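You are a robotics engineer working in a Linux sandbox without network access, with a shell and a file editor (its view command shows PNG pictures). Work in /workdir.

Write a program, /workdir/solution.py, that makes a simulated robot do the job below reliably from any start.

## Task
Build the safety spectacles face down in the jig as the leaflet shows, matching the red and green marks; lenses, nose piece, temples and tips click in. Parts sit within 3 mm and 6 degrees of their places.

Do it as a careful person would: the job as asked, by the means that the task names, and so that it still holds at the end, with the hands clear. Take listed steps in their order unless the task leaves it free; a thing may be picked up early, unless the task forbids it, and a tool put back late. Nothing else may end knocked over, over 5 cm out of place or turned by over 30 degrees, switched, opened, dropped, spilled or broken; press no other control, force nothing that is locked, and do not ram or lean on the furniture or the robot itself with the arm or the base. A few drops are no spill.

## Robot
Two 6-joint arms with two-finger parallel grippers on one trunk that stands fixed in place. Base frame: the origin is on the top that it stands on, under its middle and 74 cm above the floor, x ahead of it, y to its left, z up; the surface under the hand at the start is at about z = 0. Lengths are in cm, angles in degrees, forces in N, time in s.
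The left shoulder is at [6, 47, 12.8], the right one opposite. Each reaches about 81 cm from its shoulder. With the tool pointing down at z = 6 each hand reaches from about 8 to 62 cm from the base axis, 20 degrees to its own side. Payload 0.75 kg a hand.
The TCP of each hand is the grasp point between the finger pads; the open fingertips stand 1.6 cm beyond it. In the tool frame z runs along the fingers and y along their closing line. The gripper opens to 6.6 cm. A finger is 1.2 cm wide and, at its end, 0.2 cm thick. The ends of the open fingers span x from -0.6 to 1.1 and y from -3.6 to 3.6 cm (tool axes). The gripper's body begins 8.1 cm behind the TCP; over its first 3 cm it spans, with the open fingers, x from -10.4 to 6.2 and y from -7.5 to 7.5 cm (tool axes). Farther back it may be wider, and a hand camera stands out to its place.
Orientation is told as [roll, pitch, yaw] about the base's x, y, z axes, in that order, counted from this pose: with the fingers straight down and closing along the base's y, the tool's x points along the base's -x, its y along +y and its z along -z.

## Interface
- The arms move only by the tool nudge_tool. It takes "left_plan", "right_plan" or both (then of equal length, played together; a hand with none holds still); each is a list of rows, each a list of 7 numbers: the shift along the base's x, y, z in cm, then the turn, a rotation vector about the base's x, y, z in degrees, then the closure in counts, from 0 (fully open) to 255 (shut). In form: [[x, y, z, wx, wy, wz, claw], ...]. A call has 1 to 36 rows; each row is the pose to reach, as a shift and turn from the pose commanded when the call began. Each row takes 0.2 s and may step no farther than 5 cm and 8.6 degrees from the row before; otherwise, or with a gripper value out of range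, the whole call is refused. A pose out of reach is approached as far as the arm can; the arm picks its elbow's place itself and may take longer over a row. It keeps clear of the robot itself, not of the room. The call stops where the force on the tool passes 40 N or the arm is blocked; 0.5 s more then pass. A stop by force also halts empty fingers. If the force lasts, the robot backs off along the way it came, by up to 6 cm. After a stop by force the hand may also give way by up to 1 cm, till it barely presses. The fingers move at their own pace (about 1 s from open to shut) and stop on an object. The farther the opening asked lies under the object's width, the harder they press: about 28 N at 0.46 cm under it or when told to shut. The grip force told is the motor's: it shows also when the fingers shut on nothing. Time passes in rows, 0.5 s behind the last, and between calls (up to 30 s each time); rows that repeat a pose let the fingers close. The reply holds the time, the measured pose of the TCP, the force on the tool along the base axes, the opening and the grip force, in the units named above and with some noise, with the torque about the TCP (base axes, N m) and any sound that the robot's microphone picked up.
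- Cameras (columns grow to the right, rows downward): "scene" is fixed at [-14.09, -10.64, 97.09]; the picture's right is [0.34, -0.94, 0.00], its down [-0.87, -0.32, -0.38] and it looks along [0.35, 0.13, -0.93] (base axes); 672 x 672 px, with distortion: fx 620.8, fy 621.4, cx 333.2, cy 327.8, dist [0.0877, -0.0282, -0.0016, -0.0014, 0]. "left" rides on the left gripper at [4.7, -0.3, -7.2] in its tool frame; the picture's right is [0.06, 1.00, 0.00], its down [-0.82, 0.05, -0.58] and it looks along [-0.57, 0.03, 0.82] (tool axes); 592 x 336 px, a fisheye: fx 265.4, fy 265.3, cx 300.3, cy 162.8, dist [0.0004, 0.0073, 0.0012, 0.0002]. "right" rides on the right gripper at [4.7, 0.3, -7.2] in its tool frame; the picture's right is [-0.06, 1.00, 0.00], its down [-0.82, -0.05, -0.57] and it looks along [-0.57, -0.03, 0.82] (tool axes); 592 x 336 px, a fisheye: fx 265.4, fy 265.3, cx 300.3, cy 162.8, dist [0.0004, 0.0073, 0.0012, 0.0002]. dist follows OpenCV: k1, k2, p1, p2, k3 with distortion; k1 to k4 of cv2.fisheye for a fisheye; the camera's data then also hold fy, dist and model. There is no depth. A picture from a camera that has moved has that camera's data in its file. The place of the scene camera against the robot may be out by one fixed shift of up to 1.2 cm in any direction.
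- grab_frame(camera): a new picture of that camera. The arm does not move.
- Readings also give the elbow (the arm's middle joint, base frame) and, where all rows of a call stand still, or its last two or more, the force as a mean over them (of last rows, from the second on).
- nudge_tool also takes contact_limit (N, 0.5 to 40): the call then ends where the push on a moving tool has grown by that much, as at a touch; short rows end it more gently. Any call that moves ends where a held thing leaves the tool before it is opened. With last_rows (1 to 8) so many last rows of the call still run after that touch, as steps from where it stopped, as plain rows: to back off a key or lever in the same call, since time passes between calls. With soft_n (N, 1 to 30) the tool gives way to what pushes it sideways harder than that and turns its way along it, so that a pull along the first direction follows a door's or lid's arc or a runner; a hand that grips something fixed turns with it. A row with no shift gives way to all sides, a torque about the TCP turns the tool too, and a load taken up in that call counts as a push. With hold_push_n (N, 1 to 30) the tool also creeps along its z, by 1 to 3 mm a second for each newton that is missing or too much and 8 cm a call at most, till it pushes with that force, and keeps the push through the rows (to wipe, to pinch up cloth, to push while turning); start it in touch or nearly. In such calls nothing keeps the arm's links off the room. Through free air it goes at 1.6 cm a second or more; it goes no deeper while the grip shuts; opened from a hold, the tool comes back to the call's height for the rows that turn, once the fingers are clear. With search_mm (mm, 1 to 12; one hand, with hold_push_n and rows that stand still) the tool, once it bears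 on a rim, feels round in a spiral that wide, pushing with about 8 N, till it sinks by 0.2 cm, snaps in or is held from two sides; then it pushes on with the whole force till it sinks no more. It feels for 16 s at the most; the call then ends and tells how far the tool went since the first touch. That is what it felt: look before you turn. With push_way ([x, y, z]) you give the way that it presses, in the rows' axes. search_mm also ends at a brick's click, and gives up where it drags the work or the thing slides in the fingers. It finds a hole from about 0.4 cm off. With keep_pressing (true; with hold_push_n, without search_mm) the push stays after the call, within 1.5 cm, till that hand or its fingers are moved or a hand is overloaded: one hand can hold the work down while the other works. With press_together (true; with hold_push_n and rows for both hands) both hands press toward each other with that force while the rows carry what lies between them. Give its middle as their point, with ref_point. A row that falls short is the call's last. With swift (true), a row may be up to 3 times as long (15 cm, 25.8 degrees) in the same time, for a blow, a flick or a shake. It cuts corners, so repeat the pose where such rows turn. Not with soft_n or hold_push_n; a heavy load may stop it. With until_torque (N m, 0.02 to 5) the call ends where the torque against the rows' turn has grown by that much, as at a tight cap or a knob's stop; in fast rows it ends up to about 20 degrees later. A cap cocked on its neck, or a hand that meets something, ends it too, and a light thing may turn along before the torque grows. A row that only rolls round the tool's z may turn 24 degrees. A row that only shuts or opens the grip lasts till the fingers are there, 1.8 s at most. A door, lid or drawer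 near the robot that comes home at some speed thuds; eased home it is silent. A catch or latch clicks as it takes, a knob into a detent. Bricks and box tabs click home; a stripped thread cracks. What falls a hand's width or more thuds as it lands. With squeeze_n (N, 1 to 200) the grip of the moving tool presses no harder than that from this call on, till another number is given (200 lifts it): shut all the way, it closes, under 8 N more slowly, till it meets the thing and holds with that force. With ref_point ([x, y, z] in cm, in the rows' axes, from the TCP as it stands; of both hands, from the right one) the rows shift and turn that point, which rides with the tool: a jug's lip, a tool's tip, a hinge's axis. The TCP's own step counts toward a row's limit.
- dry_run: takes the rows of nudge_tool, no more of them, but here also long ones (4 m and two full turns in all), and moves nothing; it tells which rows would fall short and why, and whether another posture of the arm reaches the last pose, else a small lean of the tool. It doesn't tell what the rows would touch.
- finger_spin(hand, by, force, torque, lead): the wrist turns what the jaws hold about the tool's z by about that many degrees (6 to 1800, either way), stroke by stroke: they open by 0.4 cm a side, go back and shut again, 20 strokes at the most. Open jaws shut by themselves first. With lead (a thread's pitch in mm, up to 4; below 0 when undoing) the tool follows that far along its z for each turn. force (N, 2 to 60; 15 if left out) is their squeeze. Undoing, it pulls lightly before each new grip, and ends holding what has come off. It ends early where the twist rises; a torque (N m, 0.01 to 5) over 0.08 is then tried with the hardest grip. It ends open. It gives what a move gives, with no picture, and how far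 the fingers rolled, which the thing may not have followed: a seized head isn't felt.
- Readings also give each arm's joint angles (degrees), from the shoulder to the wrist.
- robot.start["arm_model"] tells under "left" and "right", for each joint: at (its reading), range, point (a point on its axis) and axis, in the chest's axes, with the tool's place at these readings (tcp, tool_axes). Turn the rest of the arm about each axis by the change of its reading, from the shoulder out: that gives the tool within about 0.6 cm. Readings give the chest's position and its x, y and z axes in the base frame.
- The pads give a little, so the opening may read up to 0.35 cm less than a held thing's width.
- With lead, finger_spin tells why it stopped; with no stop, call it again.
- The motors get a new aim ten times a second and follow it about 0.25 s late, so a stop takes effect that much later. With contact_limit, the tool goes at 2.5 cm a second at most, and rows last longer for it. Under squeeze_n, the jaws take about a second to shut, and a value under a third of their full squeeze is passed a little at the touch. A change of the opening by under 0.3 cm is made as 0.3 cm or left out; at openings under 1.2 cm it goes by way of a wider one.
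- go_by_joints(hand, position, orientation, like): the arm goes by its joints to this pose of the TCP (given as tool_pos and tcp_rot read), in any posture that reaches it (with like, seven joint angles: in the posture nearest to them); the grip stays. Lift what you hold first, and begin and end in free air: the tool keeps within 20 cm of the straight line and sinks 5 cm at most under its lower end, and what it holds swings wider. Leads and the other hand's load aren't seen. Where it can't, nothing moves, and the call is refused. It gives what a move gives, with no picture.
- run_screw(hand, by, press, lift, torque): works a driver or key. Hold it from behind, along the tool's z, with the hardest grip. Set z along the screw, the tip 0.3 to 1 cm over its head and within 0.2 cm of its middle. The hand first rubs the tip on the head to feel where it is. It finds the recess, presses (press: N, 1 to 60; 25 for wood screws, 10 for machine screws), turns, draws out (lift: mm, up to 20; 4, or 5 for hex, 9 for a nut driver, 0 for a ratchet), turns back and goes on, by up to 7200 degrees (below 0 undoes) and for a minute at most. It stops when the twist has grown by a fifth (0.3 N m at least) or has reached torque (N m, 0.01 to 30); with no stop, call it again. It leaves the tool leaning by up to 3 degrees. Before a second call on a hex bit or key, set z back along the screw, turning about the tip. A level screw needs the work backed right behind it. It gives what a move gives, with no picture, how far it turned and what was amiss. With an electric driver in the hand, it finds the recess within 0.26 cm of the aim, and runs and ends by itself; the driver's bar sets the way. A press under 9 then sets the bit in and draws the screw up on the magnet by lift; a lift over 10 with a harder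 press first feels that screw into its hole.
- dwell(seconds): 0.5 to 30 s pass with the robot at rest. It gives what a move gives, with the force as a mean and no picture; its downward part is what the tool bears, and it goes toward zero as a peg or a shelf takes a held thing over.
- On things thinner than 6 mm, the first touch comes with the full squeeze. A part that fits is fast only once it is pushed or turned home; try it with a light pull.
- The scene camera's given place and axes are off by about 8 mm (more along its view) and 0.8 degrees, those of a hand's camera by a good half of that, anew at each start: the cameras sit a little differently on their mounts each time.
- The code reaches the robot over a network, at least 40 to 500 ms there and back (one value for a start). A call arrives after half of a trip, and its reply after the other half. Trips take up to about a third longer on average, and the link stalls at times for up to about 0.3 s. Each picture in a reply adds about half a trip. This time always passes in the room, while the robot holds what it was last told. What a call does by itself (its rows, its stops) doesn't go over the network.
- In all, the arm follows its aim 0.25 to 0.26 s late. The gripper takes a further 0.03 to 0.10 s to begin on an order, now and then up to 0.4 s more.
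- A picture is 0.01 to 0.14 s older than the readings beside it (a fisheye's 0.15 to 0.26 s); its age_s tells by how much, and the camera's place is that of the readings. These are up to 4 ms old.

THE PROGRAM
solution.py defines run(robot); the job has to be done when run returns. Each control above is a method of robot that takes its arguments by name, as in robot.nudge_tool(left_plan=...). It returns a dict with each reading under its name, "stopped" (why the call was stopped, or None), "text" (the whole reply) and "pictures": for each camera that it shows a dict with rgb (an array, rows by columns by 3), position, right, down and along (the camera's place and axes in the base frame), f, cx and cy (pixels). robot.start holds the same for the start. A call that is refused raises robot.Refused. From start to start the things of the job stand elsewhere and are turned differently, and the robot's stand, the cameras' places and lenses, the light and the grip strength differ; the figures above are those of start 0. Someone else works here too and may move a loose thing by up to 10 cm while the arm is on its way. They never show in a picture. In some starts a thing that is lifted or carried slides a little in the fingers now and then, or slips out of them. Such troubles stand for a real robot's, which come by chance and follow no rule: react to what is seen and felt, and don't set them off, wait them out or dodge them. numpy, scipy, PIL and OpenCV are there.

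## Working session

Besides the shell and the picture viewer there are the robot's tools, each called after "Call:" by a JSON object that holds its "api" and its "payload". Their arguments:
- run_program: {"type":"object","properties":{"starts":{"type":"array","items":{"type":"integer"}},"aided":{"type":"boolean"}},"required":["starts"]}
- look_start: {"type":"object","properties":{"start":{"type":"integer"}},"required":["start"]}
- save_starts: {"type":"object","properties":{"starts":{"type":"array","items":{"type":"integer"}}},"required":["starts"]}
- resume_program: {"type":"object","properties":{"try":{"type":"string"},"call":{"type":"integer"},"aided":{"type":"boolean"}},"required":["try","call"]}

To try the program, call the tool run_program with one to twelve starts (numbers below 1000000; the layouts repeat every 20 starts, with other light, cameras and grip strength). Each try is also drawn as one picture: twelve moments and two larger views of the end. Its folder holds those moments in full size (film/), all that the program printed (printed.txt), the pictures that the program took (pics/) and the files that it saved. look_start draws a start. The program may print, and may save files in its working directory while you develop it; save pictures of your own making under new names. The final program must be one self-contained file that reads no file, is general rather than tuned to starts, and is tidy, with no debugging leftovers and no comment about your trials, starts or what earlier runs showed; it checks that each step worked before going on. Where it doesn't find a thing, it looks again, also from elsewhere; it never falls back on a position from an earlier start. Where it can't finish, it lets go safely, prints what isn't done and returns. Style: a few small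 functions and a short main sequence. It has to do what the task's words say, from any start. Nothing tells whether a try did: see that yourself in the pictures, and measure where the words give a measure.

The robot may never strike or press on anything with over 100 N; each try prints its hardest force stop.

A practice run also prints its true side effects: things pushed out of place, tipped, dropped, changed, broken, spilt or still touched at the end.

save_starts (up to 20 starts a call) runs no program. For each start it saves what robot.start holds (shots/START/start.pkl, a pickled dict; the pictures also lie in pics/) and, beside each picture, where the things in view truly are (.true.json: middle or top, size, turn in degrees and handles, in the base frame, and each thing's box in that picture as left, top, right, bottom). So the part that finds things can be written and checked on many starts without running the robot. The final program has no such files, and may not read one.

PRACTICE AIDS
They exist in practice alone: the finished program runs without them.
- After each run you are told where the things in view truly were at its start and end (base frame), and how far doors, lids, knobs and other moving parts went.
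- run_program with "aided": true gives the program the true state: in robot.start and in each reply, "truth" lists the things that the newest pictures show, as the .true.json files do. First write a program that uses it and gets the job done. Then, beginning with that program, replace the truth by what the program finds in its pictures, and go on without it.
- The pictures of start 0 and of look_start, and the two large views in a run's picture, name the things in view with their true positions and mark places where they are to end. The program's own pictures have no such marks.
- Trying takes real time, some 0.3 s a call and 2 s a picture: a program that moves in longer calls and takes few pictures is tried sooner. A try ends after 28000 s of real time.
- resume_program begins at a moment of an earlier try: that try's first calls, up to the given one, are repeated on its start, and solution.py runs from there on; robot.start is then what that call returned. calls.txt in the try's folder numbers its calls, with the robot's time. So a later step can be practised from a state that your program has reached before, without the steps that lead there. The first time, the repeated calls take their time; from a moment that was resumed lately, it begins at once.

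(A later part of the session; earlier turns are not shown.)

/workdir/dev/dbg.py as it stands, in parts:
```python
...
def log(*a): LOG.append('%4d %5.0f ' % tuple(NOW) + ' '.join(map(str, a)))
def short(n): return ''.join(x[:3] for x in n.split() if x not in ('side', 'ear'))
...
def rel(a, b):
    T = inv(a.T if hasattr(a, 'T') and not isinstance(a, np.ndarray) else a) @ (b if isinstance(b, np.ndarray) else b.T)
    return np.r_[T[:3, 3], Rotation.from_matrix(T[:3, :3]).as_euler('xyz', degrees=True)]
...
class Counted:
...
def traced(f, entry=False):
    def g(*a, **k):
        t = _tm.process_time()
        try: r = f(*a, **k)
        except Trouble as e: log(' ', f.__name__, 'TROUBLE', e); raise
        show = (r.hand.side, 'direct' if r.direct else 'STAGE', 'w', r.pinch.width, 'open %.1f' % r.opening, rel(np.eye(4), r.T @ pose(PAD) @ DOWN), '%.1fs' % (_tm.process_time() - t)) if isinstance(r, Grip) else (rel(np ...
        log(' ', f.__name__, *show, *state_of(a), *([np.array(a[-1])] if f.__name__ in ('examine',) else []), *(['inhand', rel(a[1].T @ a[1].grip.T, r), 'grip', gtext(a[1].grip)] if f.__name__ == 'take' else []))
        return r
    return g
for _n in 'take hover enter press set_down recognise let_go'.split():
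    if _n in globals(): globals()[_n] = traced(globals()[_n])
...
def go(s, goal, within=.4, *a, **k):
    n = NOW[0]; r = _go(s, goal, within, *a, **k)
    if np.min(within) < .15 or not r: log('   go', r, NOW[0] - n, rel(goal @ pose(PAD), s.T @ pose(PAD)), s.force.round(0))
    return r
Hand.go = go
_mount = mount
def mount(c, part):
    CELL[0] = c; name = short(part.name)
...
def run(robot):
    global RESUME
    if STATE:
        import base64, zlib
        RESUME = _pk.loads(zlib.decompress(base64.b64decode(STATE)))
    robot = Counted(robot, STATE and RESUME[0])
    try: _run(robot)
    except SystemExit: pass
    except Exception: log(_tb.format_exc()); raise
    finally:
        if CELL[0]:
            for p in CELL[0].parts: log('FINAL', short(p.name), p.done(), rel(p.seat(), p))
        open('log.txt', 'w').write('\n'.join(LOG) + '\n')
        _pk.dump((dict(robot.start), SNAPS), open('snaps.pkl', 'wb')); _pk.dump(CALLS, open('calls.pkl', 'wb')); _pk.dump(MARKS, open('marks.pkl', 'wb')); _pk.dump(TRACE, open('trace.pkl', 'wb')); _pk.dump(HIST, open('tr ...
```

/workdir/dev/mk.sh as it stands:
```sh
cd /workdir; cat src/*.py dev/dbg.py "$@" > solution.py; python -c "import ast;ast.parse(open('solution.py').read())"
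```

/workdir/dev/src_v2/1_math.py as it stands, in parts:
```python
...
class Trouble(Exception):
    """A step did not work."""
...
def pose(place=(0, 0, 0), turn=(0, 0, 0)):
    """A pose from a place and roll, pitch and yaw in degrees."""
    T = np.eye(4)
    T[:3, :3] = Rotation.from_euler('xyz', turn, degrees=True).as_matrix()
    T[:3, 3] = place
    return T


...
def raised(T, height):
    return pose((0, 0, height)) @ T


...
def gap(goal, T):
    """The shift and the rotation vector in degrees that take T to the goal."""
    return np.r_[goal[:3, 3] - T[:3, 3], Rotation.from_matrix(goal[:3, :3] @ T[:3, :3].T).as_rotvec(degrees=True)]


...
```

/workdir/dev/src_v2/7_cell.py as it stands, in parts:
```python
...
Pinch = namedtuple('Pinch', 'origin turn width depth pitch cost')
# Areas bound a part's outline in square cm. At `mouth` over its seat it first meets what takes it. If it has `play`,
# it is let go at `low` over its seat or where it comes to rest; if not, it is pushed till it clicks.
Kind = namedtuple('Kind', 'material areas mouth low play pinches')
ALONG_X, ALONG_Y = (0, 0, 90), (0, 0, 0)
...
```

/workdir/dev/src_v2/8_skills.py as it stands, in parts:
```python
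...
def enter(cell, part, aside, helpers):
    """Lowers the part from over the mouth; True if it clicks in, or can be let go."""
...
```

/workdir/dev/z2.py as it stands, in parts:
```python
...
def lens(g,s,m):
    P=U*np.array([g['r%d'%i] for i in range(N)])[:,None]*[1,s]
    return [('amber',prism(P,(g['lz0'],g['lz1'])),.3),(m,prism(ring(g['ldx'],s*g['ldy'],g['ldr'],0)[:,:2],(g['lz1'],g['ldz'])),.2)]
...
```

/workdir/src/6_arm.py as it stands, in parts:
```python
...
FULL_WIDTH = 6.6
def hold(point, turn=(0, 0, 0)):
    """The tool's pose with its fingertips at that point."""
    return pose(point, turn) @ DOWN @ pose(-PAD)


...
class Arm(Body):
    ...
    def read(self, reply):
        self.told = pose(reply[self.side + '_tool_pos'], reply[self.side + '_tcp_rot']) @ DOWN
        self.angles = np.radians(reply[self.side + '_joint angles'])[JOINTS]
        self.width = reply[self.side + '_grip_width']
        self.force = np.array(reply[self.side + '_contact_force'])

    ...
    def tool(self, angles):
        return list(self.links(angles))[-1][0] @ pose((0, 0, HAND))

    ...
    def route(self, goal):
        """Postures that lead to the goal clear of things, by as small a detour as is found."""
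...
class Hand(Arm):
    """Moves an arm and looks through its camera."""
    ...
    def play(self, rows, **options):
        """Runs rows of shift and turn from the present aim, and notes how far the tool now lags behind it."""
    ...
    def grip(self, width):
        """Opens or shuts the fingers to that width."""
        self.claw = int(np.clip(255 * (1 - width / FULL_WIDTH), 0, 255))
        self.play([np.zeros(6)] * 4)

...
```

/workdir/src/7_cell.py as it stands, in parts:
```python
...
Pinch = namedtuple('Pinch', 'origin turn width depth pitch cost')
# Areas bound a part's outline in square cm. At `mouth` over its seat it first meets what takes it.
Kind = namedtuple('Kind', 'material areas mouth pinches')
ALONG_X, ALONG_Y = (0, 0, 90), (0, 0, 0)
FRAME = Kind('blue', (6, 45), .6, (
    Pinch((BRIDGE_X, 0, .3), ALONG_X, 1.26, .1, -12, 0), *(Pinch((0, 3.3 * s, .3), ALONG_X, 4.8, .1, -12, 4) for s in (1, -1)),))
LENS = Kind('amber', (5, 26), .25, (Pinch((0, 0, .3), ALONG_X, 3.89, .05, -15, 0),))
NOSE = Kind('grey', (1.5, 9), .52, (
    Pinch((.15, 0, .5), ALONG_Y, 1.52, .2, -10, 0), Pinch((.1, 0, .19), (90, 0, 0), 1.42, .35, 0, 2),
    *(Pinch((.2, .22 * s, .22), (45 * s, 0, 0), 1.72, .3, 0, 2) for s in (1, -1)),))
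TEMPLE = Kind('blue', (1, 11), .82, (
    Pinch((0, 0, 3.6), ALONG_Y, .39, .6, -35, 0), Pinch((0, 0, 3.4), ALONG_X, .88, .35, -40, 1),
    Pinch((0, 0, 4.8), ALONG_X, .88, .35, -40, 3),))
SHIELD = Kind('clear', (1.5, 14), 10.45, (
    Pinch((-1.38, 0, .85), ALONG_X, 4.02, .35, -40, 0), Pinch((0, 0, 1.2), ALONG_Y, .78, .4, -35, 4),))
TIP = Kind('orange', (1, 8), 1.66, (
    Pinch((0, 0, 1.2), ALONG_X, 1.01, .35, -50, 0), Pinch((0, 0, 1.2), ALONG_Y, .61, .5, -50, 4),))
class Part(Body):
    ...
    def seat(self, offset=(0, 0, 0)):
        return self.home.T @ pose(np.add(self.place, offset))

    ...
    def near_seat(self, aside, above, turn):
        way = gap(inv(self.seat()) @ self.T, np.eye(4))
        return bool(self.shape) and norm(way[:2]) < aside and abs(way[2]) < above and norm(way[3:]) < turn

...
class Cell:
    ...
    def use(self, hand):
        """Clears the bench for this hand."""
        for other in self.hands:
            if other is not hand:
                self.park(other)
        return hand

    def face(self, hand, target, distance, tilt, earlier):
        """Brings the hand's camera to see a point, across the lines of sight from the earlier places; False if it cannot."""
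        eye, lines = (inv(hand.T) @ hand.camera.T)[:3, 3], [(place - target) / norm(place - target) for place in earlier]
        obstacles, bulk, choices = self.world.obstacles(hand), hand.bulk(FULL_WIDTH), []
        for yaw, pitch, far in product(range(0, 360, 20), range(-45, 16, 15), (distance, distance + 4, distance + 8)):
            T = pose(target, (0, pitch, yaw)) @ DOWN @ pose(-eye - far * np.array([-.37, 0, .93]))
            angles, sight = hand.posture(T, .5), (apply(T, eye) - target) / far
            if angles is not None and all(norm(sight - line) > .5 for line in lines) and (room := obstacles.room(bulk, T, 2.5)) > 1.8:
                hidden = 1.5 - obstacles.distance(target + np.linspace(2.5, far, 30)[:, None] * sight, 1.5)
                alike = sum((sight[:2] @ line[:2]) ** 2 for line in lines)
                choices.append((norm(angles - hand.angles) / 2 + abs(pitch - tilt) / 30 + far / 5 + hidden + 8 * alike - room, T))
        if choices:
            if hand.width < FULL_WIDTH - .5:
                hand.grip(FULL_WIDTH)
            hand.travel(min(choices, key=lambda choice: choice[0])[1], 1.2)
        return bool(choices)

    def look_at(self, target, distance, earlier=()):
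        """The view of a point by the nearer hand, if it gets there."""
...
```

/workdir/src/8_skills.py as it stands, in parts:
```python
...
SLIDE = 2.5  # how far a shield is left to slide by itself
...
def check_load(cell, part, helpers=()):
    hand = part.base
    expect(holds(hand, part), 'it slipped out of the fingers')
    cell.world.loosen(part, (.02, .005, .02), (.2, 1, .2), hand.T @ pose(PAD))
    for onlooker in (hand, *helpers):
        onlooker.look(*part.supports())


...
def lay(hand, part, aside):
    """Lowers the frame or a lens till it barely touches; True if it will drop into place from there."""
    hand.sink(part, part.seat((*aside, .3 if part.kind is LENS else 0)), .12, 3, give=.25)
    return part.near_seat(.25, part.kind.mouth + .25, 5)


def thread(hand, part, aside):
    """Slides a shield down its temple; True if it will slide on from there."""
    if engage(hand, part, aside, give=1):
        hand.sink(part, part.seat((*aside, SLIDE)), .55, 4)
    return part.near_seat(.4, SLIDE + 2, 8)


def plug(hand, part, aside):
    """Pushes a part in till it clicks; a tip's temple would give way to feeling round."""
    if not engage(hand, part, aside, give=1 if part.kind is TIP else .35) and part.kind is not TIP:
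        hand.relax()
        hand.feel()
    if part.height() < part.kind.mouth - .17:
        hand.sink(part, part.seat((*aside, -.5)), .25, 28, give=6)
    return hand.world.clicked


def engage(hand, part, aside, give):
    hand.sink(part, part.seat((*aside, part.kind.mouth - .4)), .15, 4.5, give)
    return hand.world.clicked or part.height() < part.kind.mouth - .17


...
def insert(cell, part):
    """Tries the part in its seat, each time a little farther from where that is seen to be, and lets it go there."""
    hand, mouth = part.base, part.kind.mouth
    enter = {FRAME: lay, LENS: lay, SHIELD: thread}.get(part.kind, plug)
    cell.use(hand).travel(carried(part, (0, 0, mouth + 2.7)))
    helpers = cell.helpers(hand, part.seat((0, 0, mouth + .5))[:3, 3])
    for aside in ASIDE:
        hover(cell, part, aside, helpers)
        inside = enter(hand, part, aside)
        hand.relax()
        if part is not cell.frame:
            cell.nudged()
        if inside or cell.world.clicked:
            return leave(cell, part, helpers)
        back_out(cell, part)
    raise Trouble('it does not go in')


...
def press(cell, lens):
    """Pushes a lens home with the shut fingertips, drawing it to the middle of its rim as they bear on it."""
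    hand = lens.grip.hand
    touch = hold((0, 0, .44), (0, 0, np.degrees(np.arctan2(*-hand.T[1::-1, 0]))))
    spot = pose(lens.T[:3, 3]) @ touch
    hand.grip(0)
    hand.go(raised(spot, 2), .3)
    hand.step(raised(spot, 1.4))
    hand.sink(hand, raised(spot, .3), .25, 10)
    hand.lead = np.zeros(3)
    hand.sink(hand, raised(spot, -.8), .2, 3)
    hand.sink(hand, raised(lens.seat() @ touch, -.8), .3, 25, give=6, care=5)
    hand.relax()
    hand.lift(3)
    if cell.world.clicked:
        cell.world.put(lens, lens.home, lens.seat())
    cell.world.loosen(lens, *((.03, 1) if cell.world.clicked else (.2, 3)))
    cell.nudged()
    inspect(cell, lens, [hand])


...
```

```bash
cd /workdir; python - <<'E'
def rep(a,b):
    global s
    assert a in s, a
    s=s.replace(a,b)
p='src/7_cell.py'; s=open(p).read()
rep('''At `mouth` over its seat it first meets what takes it.
Kind = namedtuple('Kind', 'material areas mouth pinches')''','''At `mouth` over its seat it first meets what takes it. If it has `play`,
# it drops into place from that far aside and from under `low`; if not, it is held till it clicks.
Kind = namedtuple('Kind', 'material areas mouth play low pinches')''')
rep("(6, 45), .6, (","(6, 45), .6, .25, .85, (")
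rep("(5, 26), .25, (","(5, 26), .25, .2, .55, (")
rep("(1.5, 9), .52, (","(1.5, 9), .52, 0, 0, (")
rep("(1, 11), .82, (","(1, 11), .82, 0, 0, (")
rep("(1.5, 14), 10.45, (","(1.5, 14), 10.45, .4, 4.5, (")
rep("(1, 8), 1.66, (","(1, 8), 1.66, 0, 0, (")
s=s.replace("0),))\nTEMPLE","0)))\nTEMPLE").replace("(1, -1)),))","(1, -1))))").replace("3),))","3)))").replace("4),))","4)))")
rep("""            if hand.width < FULL_WIDTH - .5:
                hand.grip(FULL_WIDTH)
            hand.travel(min(choices, key=lambda choice: choice[0])[1], 1.2)
""","""            hand.travel(min(choices, key=lambda choice: choice[0])[1], 1.2)
            if hand.width < FULL_WIDTH - .5:
                hand.grip(FULL_WIDTH)
""")
open(p,'w').write(s)
p='src/8_skills.py'; s=open(p).read()
rep('''touches; True if it will drop into place from there."""''','''touches."""''')
rep("    return part.near_seat(.25, part.kind.mouth + .25, 5)\n","")
rep('''temple; True if it will slide on from there."""''','''temple."""''')
rep("    return part.near_seat(.4, SLIDE + 2, 8)\n","")
rep("    return hand.world.clicked\n\n\ndef engage","\n\ndef engage")
rep("        inside = enter(hand, part, aside)\n","        enter(hand, part, aside)\n")
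rep("""        if inside or cell.world.clicked:
""","""        if part.kind.play and not cell.world.clicked:
            check_load(cell, part, helpers)
        if cell.world.clicked or part.near_seat(part.kind.play, part.kind.low, 7):
""")
rep("""    touch = hold((0, 0, .44), (0, 0, np.degrees(np.arctan2(*-hand.T[1::-1, 0]))))
    spot = pose(lens.T[:3, 3]) @ touch
    hand.grip(0)
    hand.go(raised(spot, 2), .3)
""","""    touch = raised(lens.grip.T, .25)
    spot = raised(pose((lens.T - lens.seat())[:3, 3]) @ lens.seat() @ touch, 0)
    cell.use(hand).grip(0)
    hand.travel(raised(spot, 2), .3)
""".replace("raised(pose((lens.T - lens.seat())[:3, 3]) @ lens.seat() @ touch, 0)","pose((lens.T - lens.seat())[:3, 3]) @ lens.seat() @ touch"))
open(p,'w').write(s)
p='dev/dbg.py'; s=open(p).read()
rep("rel(a[1].T @ a[1].grip.T, r)","rel(a[1].T @ a[1].grip.T, a[1].grip.hand)")
rep("'take hover enter press set_down recognise let_go'","'take hover lay thread plug press set_down recognise leave recover'")
rep("_mount = mount\n","""_travel = Hand.travel
DROP = []
def travel(s, goal, *a):
    load = s.load()
    if load and short(load[0].name) in DROP and load[0].grip.direct:
        DROP.remove(short(load[0].name)); poses = [s.tool(q) for q in s.route(goal)]
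        n = min(24, int(len(poses) * s.world.random.uniform(.05, .95)) + 1)
        s.play([gap(T, poses[0]) for T in poses[1:n + 1]]); log('DROP', short(load[0].name), load[0].T[:3, 3] - CELL[0].bench.T[:3, 3])
        s.grip(min(6.6, s.width + 1)); raise Trouble('dropped on purpose')
    return _travel(s, goal, *a)
Hand.travel = travel
_mount = mount
""")
rep("    robot = Counted(robot, STATE and RESUME[0])\n","    robot = Counted(robot, STATE and RESUME[0])\n    if 'plan_drops' in globals(): plan_drops(robot.start)\n")
open(p,'w').write(s)
E
sed -n 1,22p src/7_cell.py; python dev/g0.py 0 4 6 2>&1 | cut -c1-250; sh dev/mk.sh
```

```text
# ---------------------------------------------------------------- the cell

# A pinch closes along the y of its frame, the fingertips `depth` beyond its origin; it serves best at `pitch`.
Pinch = namedtuple('Pinch', 'origin turn width depth pitch cost')
# Areas bound a part's outline in square cm. At `mouth` over its seat it first meets what takes it. If it has `play`,
# it drops into place from that far aside and from under `low`; if not, it is held till it clicks.
Kind = namedtuple('Kind', 'material areas mouth play low pinches')
ALONG_X, ALONG_Y = (0, 0, 90), (0, 0, 0)
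FRAME = Kind('blue', (6, 45), .6, .25, .85, (
    Pinch((BRIDGE_X, 0, .3), ALONG_X, 1.26, .1, -12, 0), *(Pinch((0, 3.3 * s, .3), ALONG_X, 4.8, .1, -12, 4) for s in (1, -1))))
LENS = Kind('amber', (5, 26), .25, .2, .55, (Pinch((0, 0, .3), ALONG_X, 3.89, .05, -15, 0),))
NOSE = Kind('grey', (1.5, 9), .52, 0, 0, (
    Pinch((.15, 0, .5), ALONG_Y, 1.52, .2, -10, 0), Pinch((.1, 0, .19), (90, 0, 0), 1.42, .35, 0, 2),
    *(Pinch((.2, .22 * s, .22), (45 * s, 0, 0), 1.72, .3, 0, 2) for s in (1, -1))))
TEMPLE = Kind('blue', (1, 11), .82, 0, 0, (
    Pinch((0, 0, 3.6), ALONG_Y, .39, .6, -35, 0), Pinch((0, 0, 3.4), ALONG_X, .88, .35, -40, 1),
    Pinch((0, 0, 4.8), ALONG_X, .88, .35, -40, 3)))
SHIELD = Kind('clear', (1.5, 14), 10.45, .4, 4.5, (
    Pinch((-1.38, 0, .85), ALONG_X, 4.02, .35, -40, 0), Pinch((0, 0, 1.2), ALONG_Y, .78, .4, -35, 4)))
TIP = Kind('orange', (1, 8), 1.66, 0, 0, (
 0 [26.  2.] fa l0 -10/-90 | rln l0 -15/-90 | gln l0 -15/-90 | npe r0 -10/180 | rtm l1 -40/-90 | gtm r0 -35/0 | gsi r0 -40/90 | rsi r0 -40/90 | rtp r0t -50/90 | gtp r0t -50/90 | 
 4 [26. 12.] fa l0 -10/-90 | rln l0 -15/-90 | gln l0 -15/-90 | npe rSTAGE0 -15/180 | gtm r0 -35/0 | rtm l0 -35/0 | gsi r0 -40/90 | rsi l0 -20/-90 | rtp r0t -50/90 | gtp r1 -45/0 | 
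 6 [21. -7.] fa l0 -10/-90 | rln l0 -15/-90 | gln l0 -15/-90 | npe r0 -10/180 | gtm r0 -35/0 | rtm r0 -35/180 | gsi r0 -25/90 | rsi r0 -35/90 | rtp r0t -50/90 | gtp r0t -50/90 | 
```

Call:
{"api": "run_program", "payload": {"starts": [0,1,3,4,6,7,9,10,12,13,15,19], "aided": true}}

```text
start 0: the program ran to its end; ended at 1661 s after 910 calls; force stops 0; side effects: none; picture: runs/030_start0/film.png
truly, at the start (base frame, cm): frame front middle [22.5, 27.0, 3.0], turned -90.0 degrees; side shield middle [22.1, -15.5, 3.2], turned -90.0 degrees; side shield middle [22.1, -20.5, 3.2], turned -90.0 degrees; red-dot lens middle [32.0, 32.0, 2.8], turned -90.0 degrees; red-band temple middle [31.0, -15.5, 6.2], turned -90.0 degrees; ear tip middle [29.9, -25.5, 4.0], turned -90.0 degrees; green-dot lens middle [32.2, 22.0, 2.8], turned -92.0 degrees; green-band temple middle [31.0, -20.5, 6.2], turned -90.0 degrees; ear tip middle [29.9, -30.5, 4.0], turned -90.0 degrees; nose piece middle [30.6, -38.3, 0.8], turned 94.0 degrees; leaflet middle [51.0, -10.6, 13.3], turned -93.0 degrees; steel test ball middle [44.0, 29.0, 1.2], turned -90.0 degrees
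truly, at the end (base frame, cm): frame front middle [26.0, 2.0, 3.6], turned -89.0 degrees; side shield middle [22.1, -15.5, 3.2], turned -91.0 degrees; side shield middle [25.7, -5.2, 5.9], turned -91.0 degrees; red-dot lens middle [26.0, 5.7, 3.5], turned -89.0 degrees; red-band temple middle [26.9, 9.2, 8.9], turned -89.0 degrees; ear tip middle [29.9, -25.5, 4.0], turned -90.0 degrees; green-dot lens middle [26.0, -1.8, 3.5], turned -90.0 degrees; green-band temple middle [27.1, -5.2, 8.9], turned -89.0 degrees; ear tip middle [29.9, -30.5, 4.0], turned -90.0 degrees; nose piece middle [26.1, 2.0, 4.0], turned -90.0 degrees; steel test ball middle [44.0, 29.0, 1.2], turned -90.0 degrees; leaflet middle [51.0, -10.6, 13.3], turned -93.0 degrees
red side shield: it is not where it was
red side shield: there is no room to grip it
red side shield: there is no room to grip it
red side shield: there is no room to grip it
Not done: red side shield, red side ear tip, green side ear tip

start 1: the program ran to its end; ended at 1328 s after 853 calls; force stops 0; side effects: none; picture: runs/030_start1/film.png
truly, at the start (base frame, cm): frame front middle [27.5, 32.0, 3.0], turned -90.0 degrees; side shield middle [27.1, -10.5, 3.2], turned -90.0 degrees; side shield middle [27.1, -15.5, 3.2], turned -90.0 degrees; red-dot lens middle [36.9, 36.9, 2.8], turned -90.0 degrees; red-band temple middle [36.0, -10.5, 6.2], turned -90.0 degrees; ear tip middle [34.9, -20.5, 4.0], turned -90.0 degrees; green-dot lens middle [36.8, 29.4, 2.4], turned -101.0 degrees; green-band temple middle [36.0, -15.5, 6.2], turned -90.0 degrees; ear tip middle [34.9, -25.5, 4.0], turned -90.0 degrees; nose piece middle [24.8, -0.4, 1.1], turned 101.0 degrees; steel test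 ball middle [49.0, 34.0, 1.2], turned -90.0 degrees; leaflet middle [57.1, 9.1, 13.3], turned -78.0 degrees
truly, at the end (base frame, cm): frame front middle [31.0, 7.1, 3.6], turned -91.0 degrees; side shield middle [30.7, 14.3, 5.9], turned -90.0 degrees; side shield middle [30.5, -0.3, 5.9], turned -87.0 degrees; red-dot lens middle [31.0, 10.8, 3.5], turned -91.0 degrees; red-band temple middle [32.1, 14.2, 8.9], turned -90.0 degrees; ear tip middle [34.9, -20.5, 4.0], turned -90.0 degrees; green-dot lens middle [30.9, 3.3, 3.5], turned -91.0 degrees; green-band temple middle [31.9, -0.2, 8.9], turned -87.0 degrees; ear tip middle [34.9, -25.5, 4.0], turned -90.0 degrees; nose piece middle [31.0, 7.1, 4.0], turned -91.0 degrees; leaflet middle [57.1, 9.1, 13.3], turned -78.0 degrees; steel test ball middle [49.0, 34.0, 1.2], turned -90.0 degrees
red side ear tip: no clear way for the left hand
red side ear tip: no clear way for the left hand
red side ear tip: no clear way for the left hand
red side ear tip: no clear way for the left hand
left hand: no clear way for the left hand
Not done: red side ear tip, green side ear tip

start 3: the program ran to its end; ended at 584 s after 359 calls; force stops 0; side effects: none; picture: runs/030_start3/film.png
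truly, at the start (base frame, cm): frame front middle [27.5, 27.0, 3.0], turned -90.0 degrees; side shield middle [27.1, -15.5, 3.2], turned -90.0 degrees; side shield middle [27.1, -20.5, 3.2], turned -90.0 degrees; red-dot lens middle [37.0, 31.4, 2.8], turned -99.0 degrees; red-band temple middle [36.0, -15.5, 6.2], turned -90.0 degrees; ear tip middle [34.9, -25.5, 4.0], turned -90.0 degrees; green-dot lens middle [37.0, 22.0, 2.8], turned -90.0 degrees; green-band temple middle [36.0, -20.5, 6.2], turned -90.0 degrees; ear tip middle [34.9, -30.5, 4.0], turned -90.0 degrees; nose piece middle [34.0, -34.7, 1.0], turned 94.0 degrees; leaflet middle [58.1, -8.0, 13.3], turned -101.0 degrees
truly, at the end (base frame, cm): frame front middle [31.0, 2.0, 3.6], turned -90.0 degrees; side shield middle [27.1, -15.5, 3.2], turned -90.0 degrees; side shield middle [27.1, -20.5, 3.2], turned -90.0 degrees; red-dot lens middle [31.0, 5.8, 3.5], turned -91.0 degrees; red-band temple middle [36.0, -15.5, 6.2], turned -90.0 degrees; ear tip middle [34.9, -25.5, 4.0], turned -90.0 degrees; green-dot lens middle [31.0, -1.7, 3.5], turned -90.0 degrees; green-band temple middle [36.0, -20.5, 6.2], turned -90.0 degrees; ear tip middle [34.9, -30.5, 4.0], turned -90.0 degrees; nose piece middle [19.9, -3.8, 0.8], turned -91.0 degrees; steel test ball middle [49.0, 29.0, 1.2], turned -90.0 degrees
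nose piece: no clear way for the right hand
nose piece: no clear way for the right hand
nose piece: no clear way for the right hand
nose piece: no clear way for the right hand
Not done: nose piece, green temple, red temple, green side shield, red side shield, red side ear tip, green side ear tip

start 4: the program ran to its end; ended at 439 s after 279 calls; force stops 0; side effects: none; picture: runs/030_start4/film.png
truly, at the start (base frame, cm): frame front middle [22.5, 37.0, 3.0], turned -90.0 degrees; side shield middle [22.1, -5.5, 3.2], turned -90.0 degrees; side shield middle [22.1, -10.5, 3.2], turned -90.0 degrees; red-dot lens middle [32.0, 42.0, 2.8], turned -90.0 degrees; red-band temple middle [31.0, -5.5, 6.2], turned -90.0 degrees; ear tip middle [29.9, -15.5, 4.0], turned -90.0 degrees; green-dot lens middle [31.5, 35.2, 2.3], turned -81.0 degrees; green-band temple middle [31.0, -10.5, 6.2], turned -90.0 degrees; ear tip middle [29.9, -20.5, 4.0], turned -90.0 degrees; nose piece middle [31.3, -27.3, 0.8], turned 49.0 degrees; leaflet middle [52.1, -1.7, 13.3], turned -109.0 degrees; steel test ball middle [44.0, 39.0, 1.2], turned -90.0 degrees
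truly, at the end (base frame, cm): frame front middle [25.9, 12.0, 3.6], turned -90.0 degrees; side shield middle [22.1, -5.5, 3.2], turned -90.0 degrees; side shield middle [22.1, -10.5, 3.2], turned -90.0 degrees; red-dot lens middle [26.0, 15.8, 3.5], turned -91.0 degrees; red-band temple middle [31.0, -5.5, 6.2], turned -90.0 degrees; ear tip middle [29.9, -15.5, 4.0], turned -90.0 degrees; green-dot lens middle [25.9, 8.3, 3.5], turned -90.0 degrees; green-band temple middle [31.0, -10.5, 6.2], turned -90.0 degrees; ear tip middle [29.9, -20.5, 4.0], turned -90.0 degrees; nose piece middle [31.3, -27.3, 0.8], turned 49.0 degrees; steel test ball middle [44.0, 39.0, 1.2], turned -90.0 degrees
nose piece: there is no room to grip it
nose piece: there is no room to grip it
nose piece: there is no room to grip it
nose piece: there is no room to grip it
Not done: nose piece, green temple, red temple, green side shield, red side shield, red side ear tip, green side ear tip

start 6: the program ran to its end; ended at 1675 s after 1666 calls; force stops 0; side effects: none; picture: runs/030_start6/film.png
truly, at the start (base frame, cm): frame front middle [17.5, 17.0, 3.0], turned -90.0 degrees; side shield middle [17.1, -25.5, 3.2], turned -90.0 degrees; side shield middle [17.1, -30.5, 3.2], turned -90.0 degrees; red-dot lens middle [26.6, 22.4, 2.8], turned -88.0 degrees; red-band temple middle [26.0, -25.5, 6.2], turned -90.0 degrees; ear tip middle [24.9, -35.5, 4.0], turned -90.0 degrees; green-dot lens middle [26.9, 13.4, 2.7], turned -93.0 degrees; green-band temple middle [26.0, -30.5, 6.2], turned -90.0 degrees; ear tip middle [24.9, -40.5, 4.0], turned -90.0 degrees; nose piece middle [14.0, -19.9, 1.1], turned 115.0 degrees; leaflet middle [48.0,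 -11.7, 13.3], turned -94.0 degrees; steel test ball middle [39.0, 19.0, 1.2], turned -90.0 degrees
truly, at the end (base frame, cm): frame front middle [20.5, -8.0, 3.9], turned -94.0 degrees; side shield middle [17.1, -25.5, 3.2], turned -90.0 degrees; side shield middle [17.1, -30.5, 3.2], turned -90.0 degrees; red-dot lens middle [32.6, -4.4, 0.2], turned -88.0 degrees; red-band temple middle [26.0, -25.5, 6.2], turned -90.0 degrees; ear tip middle [24.9, -35.5, 4.0], turned -90.0 degrees; green-dot lens middle [26.9, 13.4, 2.7], turned -93.0 degrees; green-band temple middle [26.0, -30.5, 6.2], turned -90.0 degrees; ear tip middle [24.9, -40.5, 4.0], turned -90.0 degrees; nose piece middle [14.0, -19.9, 1.1], turned 115.0 degrees; steel test ball middle [39.0, 19.0, 1.2], turned -90.0 degrees; leaflet middle [48.0, -11.7, 13.3], turned -94.0 degrees
red lens: it does not go in
red lens: it does not go in
red lens: it does not go in
red lens: it does not go in
Not done: frame, red lens, green lens, nose piece, green temple, red temple, green side shield, red side shield, red side ear tip, green side ear tip

start 7: the program ran to its end; ended at 827 s after 582 calls; force stops 0; side effects: none; picture: runs/030_start7/film.png
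truly, at the start (base frame, cm): frame front middle [27.5, 32.0, 3.0], turned -90.0 degrees; side shield middle [27.1, -10.5, 3.2], turned -90.0 degrees; side shield middle [27.1, -15.5, 3.2], turned -90.0 degrees; red-dot lens middle [37.0, 37.0, 2.8], turned -90.0 degrees; red-band temple middle [36.0, -10.5, 6.2], turned -90.0 degrees; ear tip middle [34.9, -20.5, 4.0], turned -90.0 degrees; green-dot lens middle [36.3, 28.3, 2.7], turned -94.0 degrees; green-band temple middle [36.0, -15.5, 6.2], turned -90.0 degrees; ear tip middle [34.9, -25.5, 4.0], turned -90.0 degrees; nose piece middle [36.7, 1.9, 1.0], turned -170.0 degrees; steel test ball middle [49.0, 34.0, 1.2], turned -90.0 degrees; leaflet middle [54.8, -3.0, 13.3], turned -75.0 degrees
truly, at the end (base frame, cm): frame front middle [30.9, 6.9, 3.6], turned -90.0 degrees; side shield middle [27.1, -10.5, 3.2], turned -90.0 degrees; side shield middle [27.1, -15.5, 3.2], turned -90.0 degrees; red-dot lens middle [30.9, 10.7, 3.5], turned -90.0 degrees; red-band temple middle [36.0, -10.5, 6.2], turned -90.0 degrees; ear tip middle [34.9, -20.5, 4.0], turned -90.0 degrees; green-dot lens middle [31.0, 2.8, 3.6], turned -87.0 degrees; green-band temple middle [36.0, -15.5, 6.2], turned -90.0 degrees; ear tip middle [34.9, -25.5, 4.0], turned -90.0 degrees; nose piece middle [36.7, 1.9, 1.0], turned -170.0 degrees; steel test ball middle [49.0, 34.0, 1.2], turned -90.0 degrees
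green lens: it is not in its seat
green lens: the fingers missed it
green lens: the fingers missed it
green lens: the fingers missed it
Not done: green lens, nose piece, green temple, red temple, green side shield, red side shield, red side ear tip, green side ear tip

start 9: the program ran to its end; ended at 1411 s after 867 calls; force stops 0; side effects: none; picture: runs/030_start9/film.png
truly, at the start (base frame, cm): frame front middle [27.5, 22.0, 3.0], turned -90.0 degrees; side shield middle [27.1, -20.5, 3.2], turned -90.0 degrees; side shield middle [27.1, -25.5, 3.2], turned -90.0 degrees; red-dot lens middle [36.1, 25.6, 2.6], turned -100.0 degrees; red-band temple middle [36.0, -20.5, 6.2], turned -90.0 degrees; ear tip middle [34.9, -30.5, 4.0], turned -90.0 degrees; green-dot lens middle [37.0, 17.0, 2.8], turned -90.0 degrees; green-band temple middle [36.0, -25.5, 6.2], turned -90.0 degrees; ear tip middle [34.9, -35.5, 4.0], turned -90.0 degrees; nose piece middle [38.3, -12.9, 0.8], turned -113.0 degrees; steel test ball middle [49.0, 24.0, 1.2], turned -90.0 degrees; leaflet middle [52.8, -15.4, 13.3], turned -89.0 degrees
truly, at the end (base frame, cm): frame front middle [31.0, -3.1, 3.6], turned -89.0 degrees; side shield middle [30.5, 4.1, 5.9], turned -89.0 degrees; side shield middle [30.6, -10.3, 5.9], turned -89.0 degrees; red-dot lens middle [30.9, 0.7, 3.5], turned -90.0 degrees; red-band temple middle [31.9, 4.1, 8.9], turned -89.0 degrees; ear tip middle [31.2, -10.3, 15.4], turned -89.0 degrees; green-dot lens middle [31.0, -6.8, 3.5], turned -89.0 degrees; green-band temple middle [32.1, -10.3, 8.9], turned -89.0 degrees; ear tip middle [31.0, 4.2, 15.4], turned -90.0 degrees; nose piece middle [31.0, -3.1, 4.0],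 turned -87.0 degrees; leaflet middle [52.8, -15.4, 13.3], turned -89.0 degrees; steel test ball middle [49.0, 24.0, 1.2], turned -90.0 degrees
right hand: no clear way for the right hand
The spectacles are built.

start 10: the program ran to its end; ended at 1387 s after 1012 calls; force stops 0; side effects: none; picture: runs/030_start10/film.png
truly, at the start (base frame, cm): frame front middle [27.5, 27.0, 3.0], turned -90.0 degrees; side shield middle [27.1, -15.5, 3.2], turned -90.0 degrees; side shield middle [27.1, -20.5, 3.2], turned -90.0 degrees; red-dot lens middle [36.6, 31.9, 2.8], turned -99.0 degrees; red-band temple middle [36.0, -15.5, 6.2], turned -90.0 degrees; ear tip middle [34.9, -25.5, 4.0], turned -90.0 degrees; green-dot lens middle [37.5, 25.2, 2.3], turned -89.0 degrees; green-band temple middle [36.0, -20.5, 6.2], turned -90.0 degrees; ear tip middle [34.9, -30.5, 4.0], turned -90.0 degrees; nose piece middle [40.7, -29.8, 0.8], turned -165.0 degrees; leaflet middle [59.5, 3.3, 13.3], turned -93.0 degrees; steel test ball middle [49.0, 29.0, 1.2], turned -90.0 degrees
truly, at the end (base frame, cm): frame front middle [31.0, 2.0, 3.6], turned -90.0 degrees; side shield middle [30.6, 9.1, 5.9], turned -88.0 degrees; side shield middle [30.6, -5.2, 5.9], turned -92.0 degrees; red-dot lens middle [31.0, 5.7, 3.5], turned -90.0 degrees; red-band temple middle [32.0, 9.2, 8.9], turned -89.0 degrees; ear tip middle [31.1, -5.2, 15.4], turned -90.0 degrees; green-dot lens middle [31.0, -1.8, 3.5], turned -91.0 degrees; green-band temple middle [32.0, -5.2, 8.9], turned -90.0 degrees; ear tip middle [31.2, 9.2, 15.5], turned -90.0 degrees; nose piece middle [31.1, 2.0, 4.0], turned -90.0 degrees; steel test ball middle [49.0, 29.0, 1.2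], turned -90.0 degrees
The spectacles are built.

start 12: the program ran to its end; ended at 515 s after 310 calls; force stops 0; side effects: sp nose is still touched; picture: runs/030_start12/film.png
truly, at the start (base frame, cm): frame front middle [17.5, 27.0, 3.0], turned -90.0 degrees; side shield middle [17.1, -15.5, 3.2], turned -90.0 degrees; side shield middle [17.1, -20.5, 3.2], turned -90.0 degrees; red-dot lens middle [27.0, 32.0, 2.8], turned -90.0 degrees; red-band temple middle [26.0, -15.5, 6.2], turned -90.0 degrees; ear tip middle [24.9, -25.5, 4.0], turned -90.0 degrees; green-dot lens middle [26.5, 22.5, 2.8], turned -88.0 degrees; green-band temple middle [26.0, -20.5, 6.2], turned -90.0 degrees; ear tip middle [24.9, -30.5, 4.0], turned -90.0 degrees; nose piece middle [8.6, 4.8, 0.8], turned -158.0 degrees; leaflet middle [46.2, -6.9, 13.3], turned -106.0 degrees; steel test ball middle [39.0, 29.0, 1.2], turned -90.0 degrees
truly, at the end (base frame, cm): frame front middle [20.9, 2.0, 3.6], turned -90.0 degrees; side shield middle [17.1, -15.5, 3.2], turned -90.0 degrees; side shield middle [17.1, -20.5, 3.2], turned -90.0 degrees; red-dot lens middle [20.9, 5.8, 3.5], turned -90.0 degrees; red-band temple middle [26.0, -15.5, 6.2], turned -90.0 degrees; ear tip middle [24.9, -25.5, 4.0], turned -90.0 degrees; green-dot lens middle [20.9, -1.7, 3.5], turned -90.0 degrees; green-band temple middle [26.0, -20.5, 6.2], turned -90.0 degrees; ear tip middle [24.9, -30.5, 4.0], turned -90.0 degrees; nose piece middle [8.5, 5.1, 4.9], turned -161.0 degrees; steel test ball middle [39.0, 29.0, 1.2], turned -90.0 degrees; leaflet middle [46.2, -6.9, 13.3], turned -106.0 degrees
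nose piece: no clear way for the right hand
nose piece: no clear way for the right hand
nose piece: no clear way for the right hand
nose piece: no clear way for the right hand
nose piece: no clear way for the right hand
right hand: no clear way for the right hand
Not done: nose piece, green temple, red temple, green side shield, red side shield, red side ear tip, green side ear tip

start 13: the program ran to its end; ended at 1399 s after 994 calls; force stops 0; side effects: none; picture: runs/030_start13/film.png
truly, at the start (base frame, cm): frame front middle [22.5, 22.0, 3.0], turned -90.0 degrees; side shield middle [22.1, -20.5, 3.2], turned -90.0 degrees; side shield middle [22.1, -25.5, 3.2], turned -90.0 degrees; red-dot lens middle [32.0, 27.0, 2.8], turned -90.0 degrees; red-band temple middle [31.0, -20.5, 6.2], turned -90.0 degrees; ear tip middle [29.9, -30.5, 4.0], turned -90.0 degrees; green-dot lens middle [31.7, 18.6, 2.6], turned -95.0 degrees; green-band temple middle [31.0, -25.5, 6.2], turned -90.0 degrees; ear tip middle [29.9, -35.5, 4.0], turned -90.0 degrees; leaflet middle [54.0, -8.5, 13.3], turned -96.0 degrees; steel test ball middle [44.0, 24.0, 1.2], turned -90.0 degrees
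truly, at the end (base frame, cm): frame front middle [26.0, -3.1, 3.6], turned -90.0 degrees; side shield middle [25.6, 4.1, 5.9], turned -87.0 degrees; side shield middle [25.6, -10.3, 5.9], turned -89.0 degrees; red-dot lens middle [26.0, 0.7, 3.5], turned -89.0 degrees; red-band temple middle [27.0, 4.2, 8.9], turned -87.0 degrees; ear tip middle [26.2, -10.3, 15.4], turned -87.0 degrees; green-dot lens middle [26.0, -6.8, 3.5], turned -90.0 degrees; green-band temple middle [27.0, -10.2, 8.9], turned -88.0 degrees; ear tip middle [26.1, 4.1, 15.4], turned -89.0 degrees; nose piece middle [26.0, -3.1, 4.0], turned -89.0 degrees; steel test ball middle [44.0, 24.0, 1.2], turned -90.0 degrees
The spectacles are built.

start 15: the program ran to its end; ended at 890 s after 519 calls; force stops 1, the hardest at 40 N; side effects: none; picture: runs/030_start15/film.png
truly, at the start (base frame, cm): frame front middle [27.5, 32.0, 3.0], turned -90.0 degrees; side shield middle [27.1, -10.5, 3.2], turned -90.0 degrees; side shield middle [27.1, -15.5, 3.2], turned -90.0 degrees; red-dot lens middle [36.2, 35.8, 2.7], turned -91.0 degrees; red-band temple middle [36.0, -10.5, 6.2], turned -90.0 degrees; ear tip middle [34.9, -20.5, 4.0], turned -90.0 degrees; green-dot lens middle [36.6, 28.4, 2.7], turned -89.0 degrees; green-band temple middle [36.0, -15.5, 6.2], turned -90.0 degrees; ear tip middle [34.9, -25.5, 4.0], turned -90.0 degrees; nose piece middle [15.7, 7.7, 0.8], turned -101.0 degrees; leaflet middle [57.6, 4.1, 13.3], turned -100.0 degrees; steel test ball middle [49.0, 34.0, 1.2], turned -90.0 degrees
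truly, at the end (base frame, cm): frame front middle [30.7, 7.1, 3.9], turned -84.0 degrees; side shield middle [27.1, -10.5, 3.2], turned -90.0 degrees; side shield middle [27.1, -15.5, 3.2], turned -90.0 degrees; red-dot lens middle [30.3, 10.8, 3.9], turned -84.0 degrees; red-band temple middle [31.8, 14.4, 9.1], turned -84.0 degrees; ear tip middle [34.9, -20.5, 4.0], turned -90.0 degrees; green-dot lens middle [31.0, 3.4, 3.8], turned -85.0 degrees; green-band temple middle [33.2, 0.0, 9.0], turned -83.0 degrees; ear tip middle [34.9, -25.5, 4.0], turned -90.0 degrees; nose piece middle [30.8, 7.1, 4.4], turned -85.0 degrees; steel test ball middle [49.0, 34.0, 1.2], turned -90.0 degrees
frame: there is no room to grip it
frame: there is no room to grip it
frame: there is no room to grip it
Not done: frame, green side shield, red side shield, red side ear tip, green side ear tip

start 19: the program ran to its end; ended at 2534 s after 1781 calls; force stops 1, the hardest at 40 N; side effects: none; picture: runs/030_start19/film.png
truly, at the start (base frame, cm): frame front middle [27.5, 22.0, 3.0], turned -90.0 degrees; side shield middle [27.1, -20.5, 3.2], turned -90.0 degrees; side shield middle [27.1, -25.5, 3.2], turned -90.0 degrees; red-dot lens middle [37.0, 27.0, 2.8], turned -90.0 degrees; red-band temple middle [36.0, -20.5, 6.2], turned -90.0 degrees; ear tip middle [34.9, -30.5, 4.0], turned -90.0 degrees; green-dot lens middle [36.7, 17.9, 2.8], turned -86.0 degrees; green-band temple middle [36.0, -25.5, 6.2], turned -90.0 degrees; ear tip middle [34.9, -35.5, 4.0], turned -90.0 degrees; nose piece middle [15.1, -9.1, 0.8], turned -17.0 degrees; leaflet middle [57.0, -3.6, 13.3], turned -98.0 degrees; steel test ball middle [49.0, 24.0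, 1.2], turned -90.0 degrees
truly, at the end (base frame, cm): frame front middle [31.0, -3.1, 3.6], turned -90.0 degrees; side shield middle [30.6, 4.1, 5.9], turned -88.0 degrees; side shield middle [30.6, -10.2, 5.9], turned -91.0 degrees; red-dot lens middle [31.0, 0.7, 3.5], turned -91.0 degrees; red-band temple middle [32.0, 4.1, 8.9], turned -90.0 degrees; ear tip middle [31.2, -10.2, 15.4], turned -90.0 degrees; green-dot lens middle [31.0, -6.8, 3.5], turned -90.0 degrees; green-band temple middle [32.0, -10.3, 8.9], turned -89.0 degrees; ear tip middle [31.2, 4.1, 15.4], turned -89.0 degrees; nose piece middle [31.1, -3.0, 4.0], turned -90.0 degrees; leaflet middle [57.0, -3.6, 13.3], turned -98.0 degrees; steel test ball middle [49.0, 24.0, 1.2], turned -90.0 degrees
green lens: it does not go in
red side ear tip: no clear way for the right hand
right hand: no clear way for the right hand
The spectacles are built.
```

```bash
cd /workdir; cat > dev/sum.sh <<'E'
for d in $(ls -d /workdir/runs/$1_* | sort -t t -k3 -n); do echo "$(basename $d): $(awk '$3=="hover"{h++} $3=="search"{s++} $3=="press"{p++} $3=="DROP"{d="D"} /left the tool/&&$3=="!!"{d="S"} $3=="END"{printf "%s%s%s%s%s%s@%s ", $4, ($5=="True"?"+":"-"), (h>1?h:""), (s?"s"s:""), (p>1?"p"p:""), d, $2; h=s=p=0; d=""}' $d/log.txt)"; done
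E
sh dev/sum.sh 030
```

```text
030_start0: fra+@100 redlen+3@295 grelen+4@547 nospie+s1@681 redtem+s1@787 gretem+s1@876 greshi+@1010 redshi-@1034 redshi-@1645 redshi-@1645 redshi-@1645 
030_start1: fra+@105 redlen+6@432 grelen+@604 nospie+s1@782 redtem+2s2@931 gretem+s1@1036 greshi+@1177 redshi+@1295 redtip-@1295 redtip-@1295 redtip-@1295 redtip-@1295 
030_start3: fra+@96 redlen+3@307 grelen+@451 nospie-@516 nospie-@519 nospie-@520 nospie-@522 
030_start4: fra+@103 redlen+@232 grelen+@394 nospie-@423 nospie-@423 nospie-@423 nospie-@423 
030_start6: fra+@96 redlen-8@544 redlen-8@896 redlen-8@1244 redlen-8@1626 
030_start7: fra+@100 redlen+@293 grelen-8@756 grelen-@784 grelen-@800 grelen-@816 
030_start9: fra+@104 redlen+@282 grelen+2@500 nospie+s1@666 gretem+s1@781 redtem+@900 greshi+@1027 redshi+@1151 redtip+2@1303 gretip+@1398 
030_start10: fra+@91 redlen+@238 grelen+@376 nospie+s1@520 redtem+s1@627 gretem+@712 greshi+@836 redshi+@960 redtip+7@1267 gretip+@1367 
030_start12: fra+@107 redlen+@252 grelen+2@414 nospie-@503 nospie-@507 nospie-@510 nospie-@512 
030_start13: fra+@97 redlen+4@346 grelen+@495 nospie+@678 gretem+@773 redtem+@874 greshi+@998 redshi+@1113 redtip+@1245 gretip+2@1368 
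030_start15: fra+@106 redlen+@259 grelen+@422 nospie+s1@555 redtem+s1@681 gretem+2s1@858 fra-@858 fra-@858 fra-@858 
030_start19: fra+@120 redlen+@330 grelen-8@950 grelen+8@1502 nospie+s1@1649 gretem+@1756 redtem+2s2@1949 greshi+@2095 redshi+@2216 redtip-@2234 redtip+2@2409 gretip+@2520 
```

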